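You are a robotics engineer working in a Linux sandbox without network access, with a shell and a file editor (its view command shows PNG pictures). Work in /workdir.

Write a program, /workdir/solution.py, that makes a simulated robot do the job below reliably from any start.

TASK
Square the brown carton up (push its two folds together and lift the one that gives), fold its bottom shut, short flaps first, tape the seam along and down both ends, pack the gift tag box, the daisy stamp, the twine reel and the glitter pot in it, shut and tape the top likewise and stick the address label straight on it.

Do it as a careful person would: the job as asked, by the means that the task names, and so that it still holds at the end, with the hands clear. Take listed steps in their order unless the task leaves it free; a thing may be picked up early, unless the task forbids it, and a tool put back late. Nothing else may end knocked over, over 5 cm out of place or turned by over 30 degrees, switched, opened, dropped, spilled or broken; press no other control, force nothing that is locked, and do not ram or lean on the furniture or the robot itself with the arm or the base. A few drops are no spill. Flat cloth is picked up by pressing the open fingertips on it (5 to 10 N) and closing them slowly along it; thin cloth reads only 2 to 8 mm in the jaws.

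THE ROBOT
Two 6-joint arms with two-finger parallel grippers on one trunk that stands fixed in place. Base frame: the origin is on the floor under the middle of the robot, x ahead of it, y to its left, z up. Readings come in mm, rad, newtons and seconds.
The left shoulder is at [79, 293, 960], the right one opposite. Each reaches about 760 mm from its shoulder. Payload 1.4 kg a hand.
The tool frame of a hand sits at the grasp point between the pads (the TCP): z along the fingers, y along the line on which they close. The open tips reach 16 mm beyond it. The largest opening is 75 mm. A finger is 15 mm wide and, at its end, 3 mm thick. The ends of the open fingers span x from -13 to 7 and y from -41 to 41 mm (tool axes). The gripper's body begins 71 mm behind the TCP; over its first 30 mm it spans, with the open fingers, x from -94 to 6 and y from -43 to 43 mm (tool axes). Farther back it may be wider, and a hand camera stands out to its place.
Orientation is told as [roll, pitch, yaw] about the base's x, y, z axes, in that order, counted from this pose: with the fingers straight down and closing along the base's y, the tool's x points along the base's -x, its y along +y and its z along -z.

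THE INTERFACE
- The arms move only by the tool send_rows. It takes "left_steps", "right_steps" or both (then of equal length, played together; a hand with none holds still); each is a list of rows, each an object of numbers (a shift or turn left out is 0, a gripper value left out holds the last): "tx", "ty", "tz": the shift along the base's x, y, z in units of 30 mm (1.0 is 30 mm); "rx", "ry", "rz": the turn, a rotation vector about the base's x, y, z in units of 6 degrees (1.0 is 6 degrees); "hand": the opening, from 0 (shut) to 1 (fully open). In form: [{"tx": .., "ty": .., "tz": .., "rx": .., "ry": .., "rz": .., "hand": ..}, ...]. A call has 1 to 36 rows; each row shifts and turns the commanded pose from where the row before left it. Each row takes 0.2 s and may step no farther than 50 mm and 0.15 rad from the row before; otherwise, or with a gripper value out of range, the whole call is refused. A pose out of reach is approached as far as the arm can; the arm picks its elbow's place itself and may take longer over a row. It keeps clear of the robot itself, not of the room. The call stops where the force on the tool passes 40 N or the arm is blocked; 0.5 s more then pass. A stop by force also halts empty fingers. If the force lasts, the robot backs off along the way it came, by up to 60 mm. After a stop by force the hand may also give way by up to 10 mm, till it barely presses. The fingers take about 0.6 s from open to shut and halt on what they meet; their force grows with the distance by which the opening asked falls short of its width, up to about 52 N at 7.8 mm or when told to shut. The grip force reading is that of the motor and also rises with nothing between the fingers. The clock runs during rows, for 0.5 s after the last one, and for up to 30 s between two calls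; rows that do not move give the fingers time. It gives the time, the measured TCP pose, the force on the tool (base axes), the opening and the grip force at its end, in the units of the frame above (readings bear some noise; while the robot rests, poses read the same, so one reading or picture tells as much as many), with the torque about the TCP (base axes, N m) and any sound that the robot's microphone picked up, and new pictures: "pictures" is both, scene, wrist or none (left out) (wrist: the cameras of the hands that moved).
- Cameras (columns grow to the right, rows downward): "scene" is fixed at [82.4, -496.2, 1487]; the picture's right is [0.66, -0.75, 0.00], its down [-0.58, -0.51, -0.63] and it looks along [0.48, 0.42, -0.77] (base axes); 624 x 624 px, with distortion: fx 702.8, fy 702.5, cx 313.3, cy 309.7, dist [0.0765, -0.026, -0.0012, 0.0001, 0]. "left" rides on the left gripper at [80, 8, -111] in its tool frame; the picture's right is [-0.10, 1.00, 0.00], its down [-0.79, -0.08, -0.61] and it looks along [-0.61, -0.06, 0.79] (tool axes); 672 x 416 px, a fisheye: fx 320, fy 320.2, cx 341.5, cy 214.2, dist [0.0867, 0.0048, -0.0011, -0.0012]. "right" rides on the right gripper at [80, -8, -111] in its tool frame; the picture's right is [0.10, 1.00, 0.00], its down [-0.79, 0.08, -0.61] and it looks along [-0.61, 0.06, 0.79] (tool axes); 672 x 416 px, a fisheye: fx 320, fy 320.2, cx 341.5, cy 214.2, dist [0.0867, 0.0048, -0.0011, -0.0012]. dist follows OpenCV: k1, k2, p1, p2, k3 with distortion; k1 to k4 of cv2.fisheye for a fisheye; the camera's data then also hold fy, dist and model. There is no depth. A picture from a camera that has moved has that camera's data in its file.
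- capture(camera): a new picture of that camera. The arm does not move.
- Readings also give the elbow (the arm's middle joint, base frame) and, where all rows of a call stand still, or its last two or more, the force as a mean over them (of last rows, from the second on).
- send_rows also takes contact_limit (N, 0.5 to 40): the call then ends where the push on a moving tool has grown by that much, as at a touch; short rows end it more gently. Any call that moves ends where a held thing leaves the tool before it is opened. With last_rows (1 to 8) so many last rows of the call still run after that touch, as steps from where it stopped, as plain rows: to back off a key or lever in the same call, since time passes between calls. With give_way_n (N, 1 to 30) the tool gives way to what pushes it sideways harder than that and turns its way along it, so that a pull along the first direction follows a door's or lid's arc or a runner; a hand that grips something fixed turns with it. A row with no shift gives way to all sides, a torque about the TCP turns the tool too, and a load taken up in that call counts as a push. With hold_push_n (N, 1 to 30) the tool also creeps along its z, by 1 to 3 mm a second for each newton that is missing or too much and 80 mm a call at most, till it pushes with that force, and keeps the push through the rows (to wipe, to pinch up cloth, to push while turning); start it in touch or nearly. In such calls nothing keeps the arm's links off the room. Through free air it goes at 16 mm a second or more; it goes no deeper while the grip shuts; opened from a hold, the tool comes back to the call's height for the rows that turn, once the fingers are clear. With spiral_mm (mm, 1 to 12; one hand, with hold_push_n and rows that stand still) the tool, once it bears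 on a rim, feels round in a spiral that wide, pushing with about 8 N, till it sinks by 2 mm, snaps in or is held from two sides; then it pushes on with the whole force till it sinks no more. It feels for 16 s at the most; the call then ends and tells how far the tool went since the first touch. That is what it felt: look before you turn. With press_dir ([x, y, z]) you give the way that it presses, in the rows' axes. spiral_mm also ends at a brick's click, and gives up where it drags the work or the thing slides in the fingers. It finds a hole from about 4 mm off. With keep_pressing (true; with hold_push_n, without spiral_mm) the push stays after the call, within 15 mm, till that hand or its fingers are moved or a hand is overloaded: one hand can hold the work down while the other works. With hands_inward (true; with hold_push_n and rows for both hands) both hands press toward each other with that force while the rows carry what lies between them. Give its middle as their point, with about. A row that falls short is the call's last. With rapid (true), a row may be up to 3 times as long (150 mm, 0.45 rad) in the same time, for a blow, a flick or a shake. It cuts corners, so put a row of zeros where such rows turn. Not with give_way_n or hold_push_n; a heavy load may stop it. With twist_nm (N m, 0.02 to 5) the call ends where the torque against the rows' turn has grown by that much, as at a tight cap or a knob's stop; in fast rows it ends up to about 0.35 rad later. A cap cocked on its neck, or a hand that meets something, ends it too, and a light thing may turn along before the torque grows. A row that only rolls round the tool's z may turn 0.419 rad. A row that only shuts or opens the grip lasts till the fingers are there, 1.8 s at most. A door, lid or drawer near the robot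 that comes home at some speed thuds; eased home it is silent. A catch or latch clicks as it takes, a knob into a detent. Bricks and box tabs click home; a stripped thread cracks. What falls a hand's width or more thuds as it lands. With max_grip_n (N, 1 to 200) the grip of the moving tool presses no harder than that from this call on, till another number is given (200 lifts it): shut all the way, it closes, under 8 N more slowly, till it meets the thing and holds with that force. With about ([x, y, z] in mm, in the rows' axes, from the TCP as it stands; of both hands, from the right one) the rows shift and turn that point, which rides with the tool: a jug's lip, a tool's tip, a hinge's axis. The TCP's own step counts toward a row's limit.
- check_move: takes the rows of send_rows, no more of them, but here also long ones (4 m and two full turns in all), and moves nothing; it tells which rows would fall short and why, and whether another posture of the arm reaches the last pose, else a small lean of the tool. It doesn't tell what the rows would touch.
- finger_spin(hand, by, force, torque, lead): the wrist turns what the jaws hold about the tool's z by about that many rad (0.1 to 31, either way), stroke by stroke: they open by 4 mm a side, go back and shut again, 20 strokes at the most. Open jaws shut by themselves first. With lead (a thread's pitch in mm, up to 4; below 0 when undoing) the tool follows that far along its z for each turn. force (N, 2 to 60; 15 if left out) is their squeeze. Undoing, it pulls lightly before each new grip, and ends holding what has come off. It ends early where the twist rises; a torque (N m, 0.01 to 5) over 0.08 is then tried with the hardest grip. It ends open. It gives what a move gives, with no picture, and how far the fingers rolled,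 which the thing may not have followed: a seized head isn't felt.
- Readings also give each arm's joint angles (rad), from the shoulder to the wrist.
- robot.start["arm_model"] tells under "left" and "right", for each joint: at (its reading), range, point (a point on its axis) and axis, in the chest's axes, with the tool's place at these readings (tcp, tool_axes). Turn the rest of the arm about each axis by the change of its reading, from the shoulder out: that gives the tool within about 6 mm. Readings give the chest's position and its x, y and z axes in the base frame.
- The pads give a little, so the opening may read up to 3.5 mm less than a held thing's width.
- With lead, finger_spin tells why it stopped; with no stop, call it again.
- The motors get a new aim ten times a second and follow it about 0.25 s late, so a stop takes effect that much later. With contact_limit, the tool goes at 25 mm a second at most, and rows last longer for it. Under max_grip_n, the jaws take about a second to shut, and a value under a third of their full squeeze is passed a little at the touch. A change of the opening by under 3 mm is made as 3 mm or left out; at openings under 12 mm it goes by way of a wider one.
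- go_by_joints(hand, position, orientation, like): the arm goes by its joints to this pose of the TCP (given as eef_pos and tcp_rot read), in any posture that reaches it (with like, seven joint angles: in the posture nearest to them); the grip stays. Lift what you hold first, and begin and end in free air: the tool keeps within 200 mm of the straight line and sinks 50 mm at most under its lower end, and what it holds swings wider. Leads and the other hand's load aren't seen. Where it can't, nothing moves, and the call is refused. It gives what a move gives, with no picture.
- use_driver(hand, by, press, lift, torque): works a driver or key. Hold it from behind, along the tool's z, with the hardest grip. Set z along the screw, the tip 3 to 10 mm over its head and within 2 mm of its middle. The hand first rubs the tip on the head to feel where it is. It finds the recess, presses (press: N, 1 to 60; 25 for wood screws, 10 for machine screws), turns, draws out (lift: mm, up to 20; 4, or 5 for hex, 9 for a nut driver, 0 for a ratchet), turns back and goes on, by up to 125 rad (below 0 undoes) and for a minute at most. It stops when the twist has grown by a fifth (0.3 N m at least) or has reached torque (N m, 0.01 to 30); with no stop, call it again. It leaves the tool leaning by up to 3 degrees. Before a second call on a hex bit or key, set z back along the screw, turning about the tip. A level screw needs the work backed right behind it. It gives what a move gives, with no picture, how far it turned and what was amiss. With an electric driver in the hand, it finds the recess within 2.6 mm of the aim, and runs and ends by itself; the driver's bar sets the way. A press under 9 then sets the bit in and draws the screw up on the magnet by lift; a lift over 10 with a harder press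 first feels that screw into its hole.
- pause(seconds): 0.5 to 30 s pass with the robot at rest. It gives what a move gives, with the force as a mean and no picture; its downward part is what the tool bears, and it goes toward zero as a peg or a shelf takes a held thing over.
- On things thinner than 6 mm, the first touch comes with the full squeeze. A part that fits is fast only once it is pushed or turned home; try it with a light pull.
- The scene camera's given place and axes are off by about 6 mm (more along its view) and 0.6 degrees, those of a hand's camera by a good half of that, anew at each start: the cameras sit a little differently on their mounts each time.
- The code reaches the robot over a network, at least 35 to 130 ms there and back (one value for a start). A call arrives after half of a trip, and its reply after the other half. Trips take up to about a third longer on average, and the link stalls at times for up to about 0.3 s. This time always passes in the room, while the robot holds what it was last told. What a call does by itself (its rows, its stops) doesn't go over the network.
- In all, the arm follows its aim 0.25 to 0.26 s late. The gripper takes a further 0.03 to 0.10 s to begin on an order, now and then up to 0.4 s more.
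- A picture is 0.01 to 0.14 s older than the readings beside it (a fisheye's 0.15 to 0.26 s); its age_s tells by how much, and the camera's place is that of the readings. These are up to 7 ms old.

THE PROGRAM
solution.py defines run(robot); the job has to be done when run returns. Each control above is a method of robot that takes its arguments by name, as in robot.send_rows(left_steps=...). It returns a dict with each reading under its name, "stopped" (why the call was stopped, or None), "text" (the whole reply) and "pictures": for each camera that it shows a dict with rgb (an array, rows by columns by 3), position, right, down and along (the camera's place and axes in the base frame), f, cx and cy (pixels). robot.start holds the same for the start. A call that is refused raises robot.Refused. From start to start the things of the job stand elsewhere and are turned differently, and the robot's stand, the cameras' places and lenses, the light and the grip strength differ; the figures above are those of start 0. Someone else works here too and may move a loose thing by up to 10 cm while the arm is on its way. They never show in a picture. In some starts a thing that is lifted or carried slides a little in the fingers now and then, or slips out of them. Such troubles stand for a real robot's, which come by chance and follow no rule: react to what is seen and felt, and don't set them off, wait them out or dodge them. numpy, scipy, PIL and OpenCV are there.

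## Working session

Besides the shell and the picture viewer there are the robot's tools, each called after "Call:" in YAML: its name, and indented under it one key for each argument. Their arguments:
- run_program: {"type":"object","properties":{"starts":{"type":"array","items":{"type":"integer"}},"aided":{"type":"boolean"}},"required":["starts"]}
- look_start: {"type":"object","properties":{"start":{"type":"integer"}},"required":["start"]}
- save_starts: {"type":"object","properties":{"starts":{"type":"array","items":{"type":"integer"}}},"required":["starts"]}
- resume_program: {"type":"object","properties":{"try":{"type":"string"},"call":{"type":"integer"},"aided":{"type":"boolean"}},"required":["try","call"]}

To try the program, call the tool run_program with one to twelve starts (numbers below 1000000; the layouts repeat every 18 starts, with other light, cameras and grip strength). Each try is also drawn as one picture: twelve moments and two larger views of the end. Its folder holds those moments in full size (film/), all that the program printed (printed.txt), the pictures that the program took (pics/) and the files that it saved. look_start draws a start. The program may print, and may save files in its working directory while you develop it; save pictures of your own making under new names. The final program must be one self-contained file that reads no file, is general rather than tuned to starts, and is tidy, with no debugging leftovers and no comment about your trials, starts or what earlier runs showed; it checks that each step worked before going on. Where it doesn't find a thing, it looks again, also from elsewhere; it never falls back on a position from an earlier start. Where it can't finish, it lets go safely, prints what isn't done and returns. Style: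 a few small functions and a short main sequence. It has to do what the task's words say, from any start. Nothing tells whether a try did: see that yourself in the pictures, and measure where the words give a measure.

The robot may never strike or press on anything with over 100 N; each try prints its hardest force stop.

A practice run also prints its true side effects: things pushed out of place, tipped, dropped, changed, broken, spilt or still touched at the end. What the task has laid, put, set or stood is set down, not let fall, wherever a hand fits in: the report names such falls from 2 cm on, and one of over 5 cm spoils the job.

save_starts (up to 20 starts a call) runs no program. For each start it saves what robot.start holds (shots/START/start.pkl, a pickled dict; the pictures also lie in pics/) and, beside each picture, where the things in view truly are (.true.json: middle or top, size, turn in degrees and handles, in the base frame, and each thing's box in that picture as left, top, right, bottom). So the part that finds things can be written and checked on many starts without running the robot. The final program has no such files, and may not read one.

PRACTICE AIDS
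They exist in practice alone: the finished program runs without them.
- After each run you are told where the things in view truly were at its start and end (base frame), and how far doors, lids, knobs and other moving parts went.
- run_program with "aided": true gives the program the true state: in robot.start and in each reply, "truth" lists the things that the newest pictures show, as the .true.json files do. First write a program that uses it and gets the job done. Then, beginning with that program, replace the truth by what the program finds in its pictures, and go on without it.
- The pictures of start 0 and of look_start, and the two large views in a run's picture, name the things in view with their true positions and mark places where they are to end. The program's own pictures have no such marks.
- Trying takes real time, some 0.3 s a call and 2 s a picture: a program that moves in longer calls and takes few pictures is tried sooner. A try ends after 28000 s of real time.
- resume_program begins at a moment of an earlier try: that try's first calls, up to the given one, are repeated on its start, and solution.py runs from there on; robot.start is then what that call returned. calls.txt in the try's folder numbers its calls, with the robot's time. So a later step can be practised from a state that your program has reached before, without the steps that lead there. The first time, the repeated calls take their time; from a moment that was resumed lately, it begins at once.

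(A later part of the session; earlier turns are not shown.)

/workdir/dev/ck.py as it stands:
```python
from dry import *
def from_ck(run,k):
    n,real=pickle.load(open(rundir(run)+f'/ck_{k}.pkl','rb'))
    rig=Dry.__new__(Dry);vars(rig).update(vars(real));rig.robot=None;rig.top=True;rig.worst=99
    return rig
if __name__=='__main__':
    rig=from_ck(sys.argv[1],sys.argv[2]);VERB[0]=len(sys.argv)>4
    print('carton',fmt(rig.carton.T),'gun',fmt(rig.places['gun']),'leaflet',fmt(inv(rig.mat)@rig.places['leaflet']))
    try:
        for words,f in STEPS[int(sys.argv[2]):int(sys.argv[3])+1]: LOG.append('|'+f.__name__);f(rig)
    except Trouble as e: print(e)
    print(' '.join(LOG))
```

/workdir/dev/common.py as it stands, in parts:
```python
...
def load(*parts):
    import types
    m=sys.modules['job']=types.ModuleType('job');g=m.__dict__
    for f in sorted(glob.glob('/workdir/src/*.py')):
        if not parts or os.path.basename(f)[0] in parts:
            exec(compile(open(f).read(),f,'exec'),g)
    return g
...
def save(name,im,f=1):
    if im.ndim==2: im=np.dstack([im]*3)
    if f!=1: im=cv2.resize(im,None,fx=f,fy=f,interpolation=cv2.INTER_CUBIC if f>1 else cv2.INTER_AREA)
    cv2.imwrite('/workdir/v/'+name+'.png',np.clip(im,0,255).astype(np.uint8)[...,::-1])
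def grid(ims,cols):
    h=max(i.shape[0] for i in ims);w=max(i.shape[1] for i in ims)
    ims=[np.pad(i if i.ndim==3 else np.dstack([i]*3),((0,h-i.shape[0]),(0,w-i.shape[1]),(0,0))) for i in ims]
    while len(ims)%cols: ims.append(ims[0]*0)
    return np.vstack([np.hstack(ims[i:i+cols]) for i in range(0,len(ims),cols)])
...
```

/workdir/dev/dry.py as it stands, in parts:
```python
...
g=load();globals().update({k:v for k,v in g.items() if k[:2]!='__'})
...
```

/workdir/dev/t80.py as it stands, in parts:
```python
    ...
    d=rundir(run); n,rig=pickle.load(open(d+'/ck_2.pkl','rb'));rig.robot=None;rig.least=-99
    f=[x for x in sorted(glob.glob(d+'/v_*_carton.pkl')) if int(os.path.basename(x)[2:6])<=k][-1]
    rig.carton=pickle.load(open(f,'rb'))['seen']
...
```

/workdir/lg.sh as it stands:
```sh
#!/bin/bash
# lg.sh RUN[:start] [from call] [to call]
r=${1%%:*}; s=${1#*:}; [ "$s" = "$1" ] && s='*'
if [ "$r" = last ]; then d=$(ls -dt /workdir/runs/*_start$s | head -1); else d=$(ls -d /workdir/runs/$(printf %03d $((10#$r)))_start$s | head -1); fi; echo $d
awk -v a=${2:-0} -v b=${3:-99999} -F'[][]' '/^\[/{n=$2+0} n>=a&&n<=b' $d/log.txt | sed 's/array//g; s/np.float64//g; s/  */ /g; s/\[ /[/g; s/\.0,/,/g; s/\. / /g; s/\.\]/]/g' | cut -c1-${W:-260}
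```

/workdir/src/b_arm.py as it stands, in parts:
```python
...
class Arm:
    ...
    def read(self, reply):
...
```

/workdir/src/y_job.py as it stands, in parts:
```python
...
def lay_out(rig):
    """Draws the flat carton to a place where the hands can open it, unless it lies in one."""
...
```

View /workdir/v/a.png

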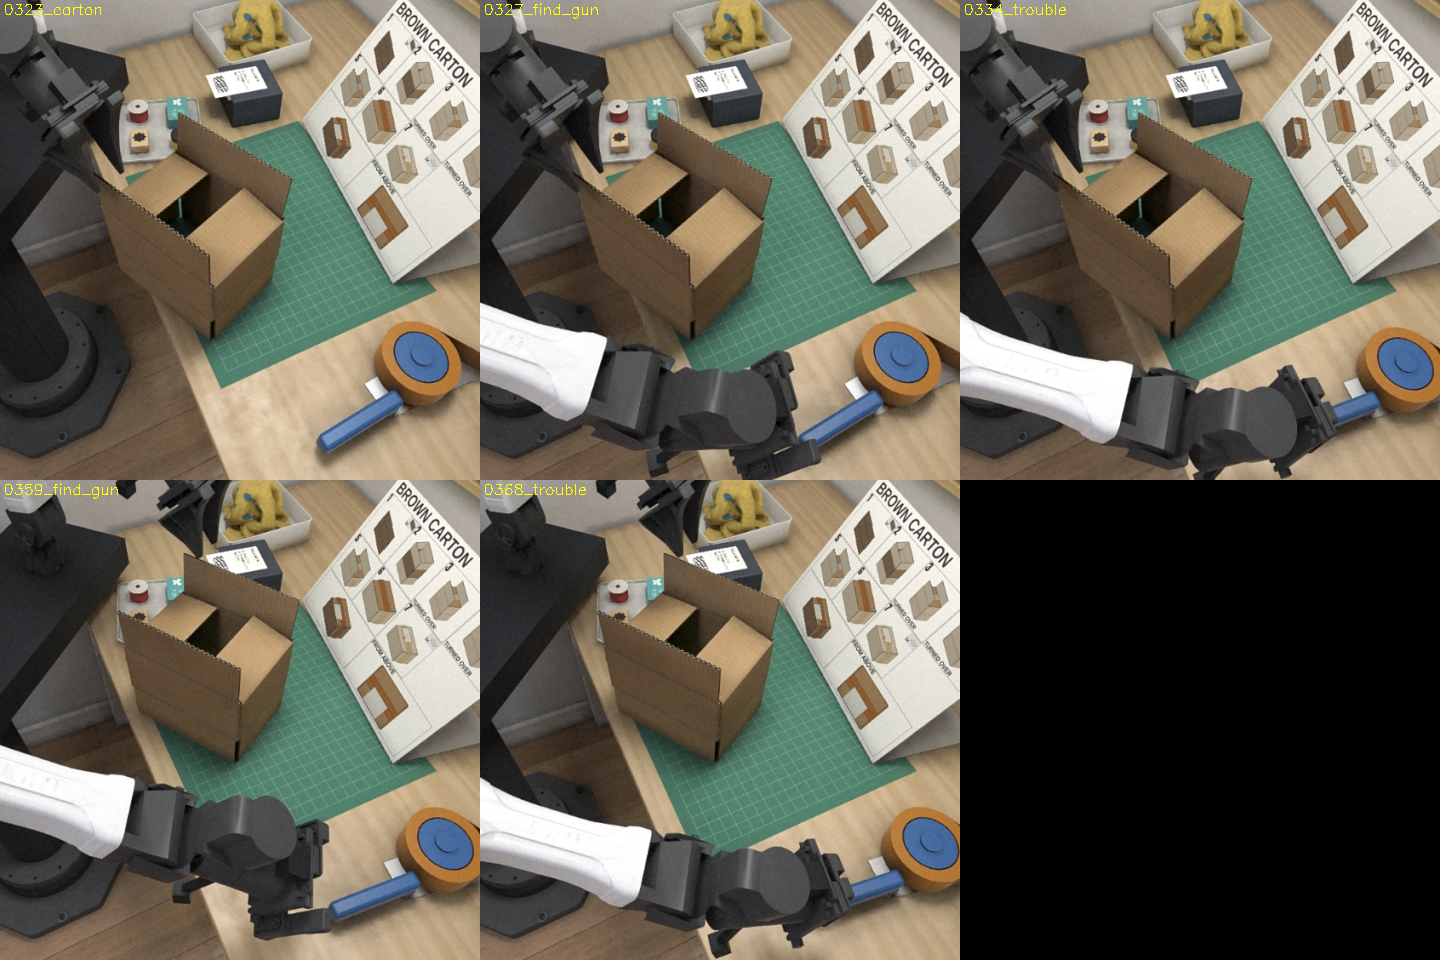

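```bash
cd /workdir/dev; DRAW=1 python3 sheet.py 102:41 70,99,122,129,156,182,209,231 60,60,560,560 380 4; cat /tmp/o1.txt /tmp/o2.txt; cd ..; W=230 ./lg.sh 102:49 60 150 | grep -v "fit\|CHECKP\|approach\|find" | cut -c1-150 | head -40
```

```text
/workdir/runs/102_start41 8
2 |2erect <3:0.2> l10 r9 <0:0.2> r4 l0 S25/29,-0.15,-0.17 r2  |3stand <0:3.8> r4  |4square_up <0:4.8> l5 r6 (397,-83,12) |5fold_shorts <0:0.6> r1 r9 l3 r1 l12 r3  |6fold_longs <0:3.8> l11 r9 l8 l7 l6 r7 (457,-123,51) |7tape_end r4 l6 r10 r10 r11 r10 l5 r9 r8 r9 r9 r9 r10 (457,-123,51) |8turn_over <0:2.9> r3 l5 l5  |9pack_goods <5:1.0> r10 r10 r4 l6 l7 r7 r3 l6 l6 r8 r1 l8 l8 r9 r1 l8 l8 r9 (427,-193,4)t39 |10fold_shorts <0:3.3> r10 r10 l3 l12 r4 (397,-83,13) |11fold_longs <0:1.2> l11 l3 l6 l6 r7 (457,-123,51) |12tape_end r4 l6 r9 r9 r11 r8 l4 r7 r1 r6 r6 r6 r7 (457,-123,51) |13stick_label l8 l5 r8 r7  |14return_gun r9  cpu97
1 |2erect <0:0.2> r6 l0 S22/29,-0.14,-0.17 r1  |3stand <0:3.3> r3  |4square_up <0:4.8> l5 r6 (400,-81,12) |5fold_shorts <0:0.6> r1 r9 l3 r1 l11 r3  |6fold_longs <0:2.9> l11 r9 l8 l7 l6 r7 (440,-121,52) |7tape_end r4 l7 r10 r10 r11 r10 l3 r9 r8 r9 r9 r9 r9 (440,-121,52) |8turn_over <0:2.7> r3 l5 l5  |9pack_goods <7:1.0> r10 r10 r4 l6 l7 r7 r3 l6 l6 r7 r1 l7 l7 r7 r1 r6 (421,-211,2)t42 |10fold_shorts <0:3.3> r10 r10 l3 l12 r4 (400,-81,13) |11fold_longs <1:1.4> l11 l2 l5 l7 r7 (440,-81,57) |12tape_end r4 l7 r9 r9 r11 r8 l5 r7 r1 r6 r6 r6 r7 (440,-81,57) |13stick_label l7 l5 r8 r7  |14return_gun r9  cpu100
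/workdir/runs/102_start49
[69] ===== open the carton
[70] located [506.4 158.6 748.2] shear -85.2 moved [8.7 6.8] err [-11.7 6.9 -0.2] -0.2 tilt 0 flaps [0 0 0 0] 
[70] rehearsed trial [3] 0.2
[70] plan left 108.8 8.8 erect/lay_out/drag_flat
[70] plan right 103.5 5.8 erect/lay_out/drag_flat
[80] [458 199 742] -38.0 0 l [-2 0.6 -0.9] [0 0 -7] r [-2.6 -1.7 -2.2] [0 0 -7]
[83] [457 187 742] -41.0 0 l [2 -7.2 -0.7] [0.4 -3.3 -8 ] r [0.1 -1.3 -1.3] [-1.7 -2.6 -7.1]
[86] [457 160 742] -49.0 0 l [1.5 -4.8 -1.2] [0.9 -5.1 -9.1] r [-1.8 -0.1 -0.9] [-2.4 -3.1 -6.8]
[87] [461 132 742] -58.0 0 l [-2.3 -0.7 -1.5] [1.1 -5.2 -9.3] r [-3.9 3 -0.7] [-2.6 -3.2 -6.7]
[88] [464 106 742] -67.0 0 l [-3.8 1.8 -1.7] [0.9 -5.1 -9.4] r [-2.7 2.5 -0.1] [-2.8 -2.8 -6.5]
[92] located [482.3 42.9 748.2] shear -85.2 moved [21 7.3] err [-10.7 7.7 -0.2] -0.7 tilt 0 flaps [0 0 0 0] 
[92] rehearsed trial [1] 0.2
[92] plan left 108.9 8.9 erect/lay_out/drag_flat
[92] plan right 109.0 9.0 erect/lay_out/drag_flat
[100] [464 106 742] -67.0 0 l [-3.7 2.1 -1.9] [0 0 -7] r [-3.2 -1.1 -1.9] [0 0 -7]
[103] [462 104 742] -68.0 0 l [-2.8 2.9 -2.4] [-1.7 -1.1 -7.4] r [-5.1 -3.5 -3 ] [-3.2 -2.2 -5.2]
[105] [458 102 742] -71.0 0 l [-0.8 3.4 -1.8] [-1.6 -0.5 -8.1] r [-1.9 -2.4 -2.6] [-3.7 -2.6 -4.6]
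[106] [456 100 742] -72.0 0 l [-1.7 3.2 -2.4] [-1.5 -0.2 -8.5] r [-3.4 -2.3 -2.7] [-3.7 -2.7 -4.6]
[109] [454 99 742] -74.0 0 l [-1.3 2.8 -2.1] [-1.1 0.5 -9.7] r [-3.6 -3.2 -2.3] [-3.7 -2.7 -4.6]
[113] located [465 33 748.2] shear -85.2 moved [1.6 1.1] err [-10.2 7.5 -0.3] 0.1 tilt 0 flaps [0 0 0 0] 
[113] rehearsed trial [0] 0.2
[113] plan right 93.0 2.6 erect/open_up/plan_opening
[113] plan left 99.8 0.2 erect/open_up/plan_opening
[113] strength 29.0 23.0 -0.2801664995932354 -0.17364817766693033
[113] plan right 0 0.4 erect/open_up
[122] left tip [2.7 -8.3 -0.2]
[123] [452 112 742] -74.0 0 open [-8.3 18.8 11.8] [8.1 -10.6 -1.5] 372.1
[124] [452 110 742] -75.0 0 lw2 open [-12.2 23.6 12 ] [10.1 -18.6 -2 ] 372.0
[125] [453 109 742] -74.0 0 lw24 open [-8.8 22.8 10.7] [4.1 -19.2 1.9] 363.7
[126] [456 99 744] -74.0 2 lw47 open [-2.6 9.3 -4.1] [1.3 -7.5 1.2] 343.5
[127] [468 45 776] -76.0 6 lw94 open [0.1 1.1 0.5] [-7.6 -6.2 -0.6] 264.5
[128] [470 45 752] -75.0 6 lw35 open [-0.6 0 0.9] [1.8 -0.2 1.6] 392.5
[130] located [475.6 -7.1 787.6] shear -53.3 moved [5.1 0.9] err [-9.6 6.3 -0.3] -0.8 tilt 0 flaps [0 0 0 0] lw34
[130] ===== stand it up
[131] located [475.8 -7.4 787.2] shear -53.7 moved [0.6 0.1] err [-9.5 6.3 -0.3] -0.7 tilt 0 flaps [0 0 0 0] lw34
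[131] rehearsed stand_up [0] 4.8
[131] plan left 95.3 4.8 stand/stand_up
[139] pinched [2.7]
[140] [406 8 860] -50.0 70 bb-8 lw37 raised [2.2 -0.5 6.9]
```

View /workdir/v/a.png

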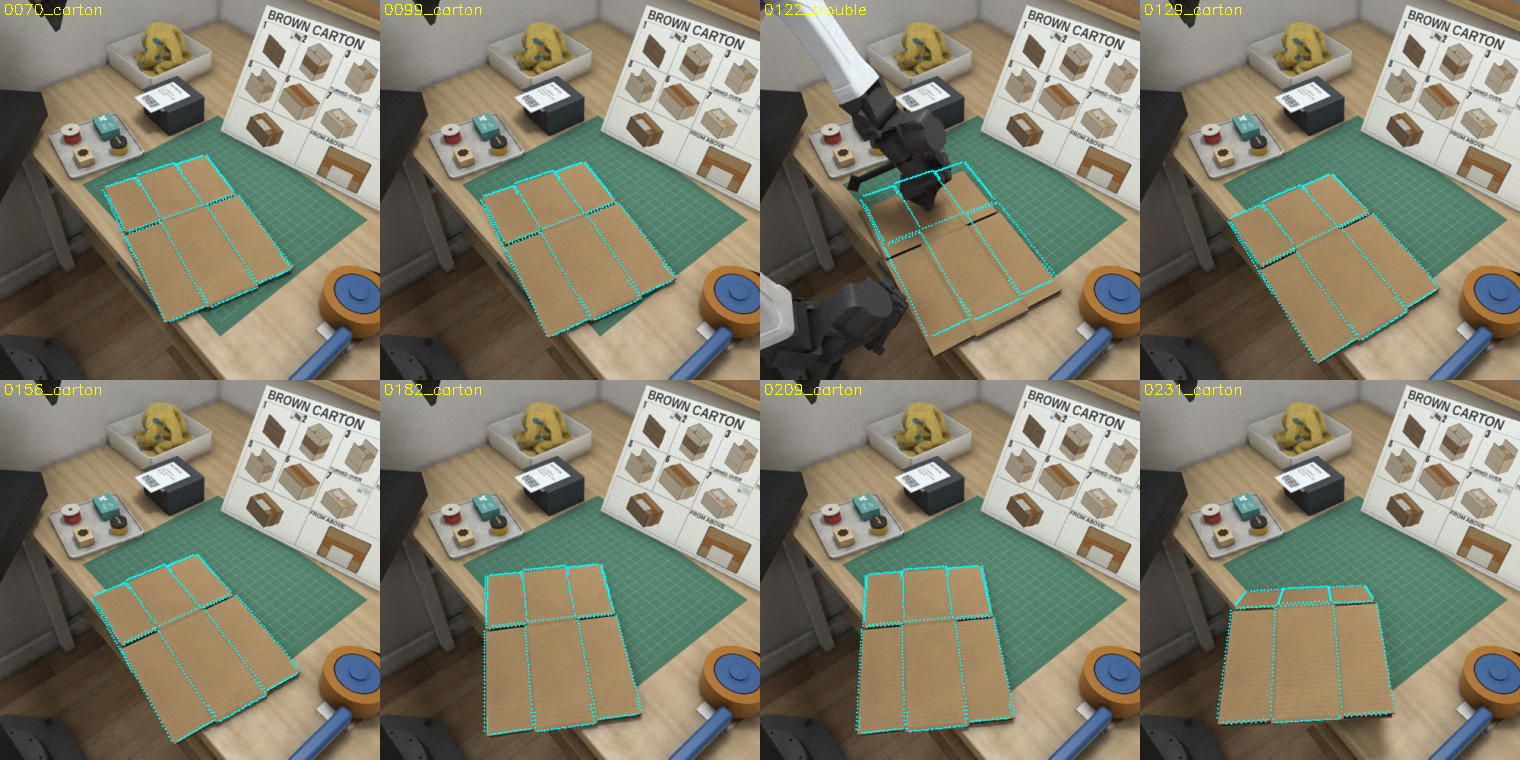

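```bash
cd /workdir/dev; cat > t104.py <<'E'
from dry import *
from ck import from_ck
np.set_printoptions(precision=2)
for f in sorted(glob.glob('../runs/10[0-2]_*/log.txt')):
    d=os.path.dirname(f);L=open(f).read()
    if 'drag_flat' not in L: continue
    views=sorted(glob.glob(d+'/v_*_carton.pkl'))
    import re
    ns=sorted({int(m) for m in re.findall(r'\[(\d+)\] plan left.*drag_flat',L)})
    rig=from_ck(d.split('/')[-1].replace('_start',':'),2)
    for n in ns[:2]:
        v=[x for x in views if int(os.path.basename(x)[2:6])<=n][-1]
        rig.carton=pickle.load(open(v,'rb'))['seen']
        nxt=re.search(r'\[%d\] plan left.*?located (.*?)\n'%n,L,re.S)
        seen=[]
        class Stop(Exception): pass
        def ap(rig,plans,*a):
            if rig.top:
                print(d[8:],n,*[(a.side[0],p[1][2,:3]) for a,p in plans.items()],nxt and re.search(r'moved \[.*?\]',nxt[1])[0],flush=True);raise Stop
        g['approach']=ap
        try: lay_out(rig)
        except Stop: pass
        except Trouble as e: print(e)
E
timeout 500 python3 t104.py; cat /tmp/o1.txt /tmp/o2.txt | cut -c1-700
```

```text
101_start31 67 ('l', array([-0.32,  0.12, -0.94])) ('r', array([ 0.05,  0.76, -0.64])) moved [18.9 13.6]
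101_start31 91 ('l', array([-0.5 ,  0.  , -0.87])) ('r', array([-0.64,  0.  , -0.77])) moved [17.9 13.5]
102_start36 70 ('l', array([-0.62, -0.17, -0.77])) ('r', array([-0.35,  0.35, -0.87])) moved [8.1 2.1]
102_start40 69 ('l', array([ 0.  ,  0.5 , -0.87])) ('r', array([-0.43,  0.25, -0.87])) moved [19.6  0.8]
102_start41 70 ('l', array([-0.48,  0.13, -0.87])) ('r', array([-0.81,  0.32, -0.5 ])) moved [74.8 29.1]
102_start41 99 ('l', array([-0.5 ,  0.  , -0.87])) ('r', array([-0.86,  0.1 , -0.5 ])) moved [42.   5.8]
102_start43 70 ('l', array([-0.62, -0.17, -0.77])) ('r', array([-0.35,  0.35, -0.87])) moved [5.5 2.3]
102_start45 70 ('l', array([-0.64, -0.08, -0.77])) ('r', array([-0.31, -0.14, -0.94])) moved [6.6 1.5]
102_start46 67 ('l', array([-0.43,  0.25, -0.87])) ('r', array([-0.22, -0.26, -0.94])) moved [3.8 0.2]
102_start49 70 ('l', array([-0.48,  0.13, -0.87])) ('r', array([ 0.05,  0.76, -0.64])) moved [21.   7.3]
102_start49 92 ('l', array([-0.43,  0.25, -0.87])) ('r', array([-0.59,  0.25, -0.77])) moved [1.6 1.1]
102_start50 193 ('l', array([-0.5 ,  0.  , -0.87])) ('r', array([-0.4 ,  0.77, -0.5 ])) moved [121.2  12.6]
102_start50 221 ('l', array([-0.5 ,  0.  , -0.87])) ('r', array([-0.64, -0.08, -0.77])) moved [11.6  9.1]
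102_start51 70 ('l', array([ 0.08,  0.64, -0.77])) ('r', array([-0.43,  0.25, -0.87])) moved [12.9  2.4]
2 |2erect <3:0.2> l10 r9 <0:0.2> r4 l0 S25/29,-0.15,-0.17 r2  |3stand <0:3.8> r4  |4square_up <0:4.8> l5 r6 (397,-83,12) |5fold_shorts <0:0.6> r1 r9 l3 r1 l12 r3  |6fold_longs <0:3.8> l11 r9 l8 l7 l6 r7 (457,-123,51) |7tape_end r4 l6 r10 r10 r11 r10 l5 r9 r8 r9 r9 r9 r10 (457,-123,51) |8turn_over <0:2.9> r3 l5 l5  |9pack_goods <5:1.0> r10 r10 r4 l6 l7 r7 r3 l6 l6 r8 r1 l8 l8 r9 r1 l8 l8 r9 (427,-193,4)t39 |10fold_shorts <0:3.3> r10 r10 l3 l12 r4 (397,-83,13) |11fold_longs <0:1.2> l11 l3 l6 l6 r7 (457,-123,51) |12tape_end r4 l6 r9 r9 r11 r8 l4 r7 r1 r6 r6 r6 r7 (457,-123,51) |13stick_label l8 l5 r8 r7  |14return_gun r9  cpu97
1 |2erect <0:0.2> r6 l0 S22/29,-0.14,-0.17 r1  |3stand <0:3.3> r3  |4square_up <0:4.8> l5 r6 (400,-81,12) |5fold_shorts <0:0.6> r1 r9 l3 r1 l11 r3  |6fold_longs <0:2.9> l11 r9 l8 l7 l6 r7 (440,-121,52) |7tape_end r4 l7 r10 r10 r11 r10 l3 r9 r8 r9 r9 r9 r9 (440,-121,52) |8turn_over <0:2.7> r3 l5 l5  |9pack_goods <7:1.0> r10 r10 r4 l6 l7 r7 r3 l6 l6 r7 r1 l7 l7 r7 r1 r6 (421,-211,2)t42 |10fold_shorts <0:3.3> r10 r10 l3 l12 r4 (400,-81,13) |11fold_longs <1:1.4> l11 l2 l5 l7 r7 (440,-81,57) |12tape_end r4 l7 r9 r9 r11 r8 l5 r7 r1 r6 r6 r6 r7 (440,-81,57) |13stick_label l7 l5 r8 r7  |14return_gun r9  cpu100
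```

```bash
cd /workdir; ls runs/102_start50/pics | head -30 | tr '\n' ' '; grep -h "cells\|^\[[0-9]*\] \(left\|right\) [0-9]" runs/102_start{41,49,50,36,40}/log.txt runs/101_start{22,31}/log.txt | cut -c1-170; python3 - <<'E'
import sys;sys.path.insert(0,'/workdir/dev')
from common import *
ims=[]
for r in ('102_start50','102_start41'):
    fs=[f for f in sorted(glob.glob(f'/workdir/runs/{r}/pics/*right.png'))][:10]
    for f in fs[2:10]:
        im=cv2.resize(cv2.imread(f)[...,::-1],None,fx=.55,fy=.55,interpolation=cv2.INTER_AREA).copy();cv2.putText(im,os.path.basename(f),(3,14),0,.5,(255,255,0),1);ims.append(im)
save('a',grid(ims,4))
E
```

```text
000_left.json 000_left.png 000_right.json 000_right.png 000_scene.json 000_scene.png 004_scene.json 004_scene.png 007_left.json 007_left.png 011_left.json 011_left.png 014_left.json 014_left.png 018_left.json 018_left.png 021_left.json 021_left.png 025_left.json 025_left.png 028_left.json 028_left.png 032_left.json 032_left.png 035_left.json 035_left.png 041_right.json 041_right.png 044_right.json 044_right.png [30] cells [0. 0.] [-5562.  -5012.5     0. ]
[30] left 8 8 [ 0.2 -0.7 -0.1 -0.7 -1.5 -2.7] [-0.9 -0.9  0.3] [ 6.7 -0.3 -1. ]
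[58] cells [0. 0.] [-3241.4 -1564.      0. ]
[58] right 8 7 [ 0.  -0.5  0.4  0.2 -0.7  1.2] [2.5 1.  3.5] [ 8.3 -2.7 -2.5]
[30] cells [0. 0.] [-6074.  -4960.1     0. ]
[30] left 8 8 [-0.1 -0.7  0.4  0.   0.9  0.4] [ 1.4 -2.   5. ] [-6.7  3.8 -1.2]
[58] cells [0. 0.] [-2586.2 -2239.      0. ]
[58] right 8 5 [-0.1 -0.4  0.2  2.3 -1.  -0.7] [ 3.9 -1.1  2.8] [ 1.9  8.1 -1.9]
[30] cells [20.  0.] [-5184.8 -4741.      0. ]
[30] left 8 8 [ 0.4 -0.6  0.1  2.7 -1.6  0.1] [ 0.2  3.5 -3. ] [12.7 10.6 -2.6]
[58] cells [20.  0.] [-1112.8  -390.1     0. ]
[58] right 8 3 [-0.1 -0.2 -0.1  3.4 -1.2 -1.2] [ 2.8 -1.1  5.3] [13.6 20.6 -0.2]
[91] cells [0. 0.] [-5688.5 -4713.2     0. ]
[91] left 8 8 [ 0.3 -0.5 -0.   2.8 -1.6  0. ] [-0.1  3.2 -2.3] [11.8 10.8 -2.1]
[119] cells [20.  0.] [-1658.1  -840.1     0. ]
[119] right 8 3 [ 0.4  0.9 -0.1  2.8 -1.9 -0.7] [-2.9  8.6 -8.4] [25.1 18.7 -2.2]
[153] cells [0. 0.] [-5771.6 -4698.7     0. ]
[153] left 8 8 [ 0.3 -0.6  0.1  2.8 -1.6 -0. ] [-0.3  3.2 -2.5] [12.3 11.3 -2.3]
[181] cells [20.  0.] [-1671. -1073.     0.]
[181] right 8 4 [ 0.1  0.2 -0.1  3.5 -1.6 -0.7] [  7.3  -0.3 -11.5] [36.3 20.7 -0.5]
[30] cells [ 0. 20.] [-6870.8 -4010.8     0. ]
[30] left 8 8 [ 0.2 -0.4  0.2 -0.7 -0.6 -1.7] [ 2.7 -1.7 -4.1] [ 1.5  9.7 -0.4]
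[58] cells [ 0. 20.] [-5531.9 -4598.6     0. ]
[58] right 8 7 [ 0.2 -0.7  0.1 -0.2 -1.1 -2.9] [ 2.1 -3.2  1.8] [ 2.8 10.2 -0.8]
[30] cells [20.  0.] [-4216.7 -3313.7     0. ]
[30] left 8 8 [ 0.  -0.3 -0.1  2.5 -0.4 -0.2] [-4.5 -4.9  4.1] [17.5  4.2  0. ]
[58] cells [0. 0.] [-4573.5 -4094.1     0. ]
[58] right 8 8 [-0.  -0.3 -0.2 -3.4 -0.   3.8] [ 1.9 -1.1 -0.3] [-7.9 -0.5  4.8]
[28] cells [-20.  20.] [-4493.4 -4376.      0. ]
[28] left 8 8 [-1.6 -0.4  0.3  2.5 -0.4 -0.1] [-1.2 -3.2  1.2] [ 4.1 31.7 -2.4]
[55] cells [-40.  20.] [-4402.  -3394.5     0. ]
[55] right 8 8 [-1.6 -0.3 -0.3 -3.4 -0.1  4.3] [-1.2  0.8  4.2] [-54.   30.1   4.3]
[28] cells [0. 0.] [-6125.1 -4627.4     0. ]
[28] left 8 8 [-0.  -0.6  0.3  0.   0.8  0.2] [ 0.1 -2.7 -7.5] [ 2.  -1.2 -0.7]
[55] cells [0. 0.] [-3319.  -2989.6     0. ]
[55] right 8 6 [-0.2 -0.6  0.3  2.3 -1.  -0.5] [ 1.7 -3.4 -1.2] [ 9.   5.8 -1.7]
```

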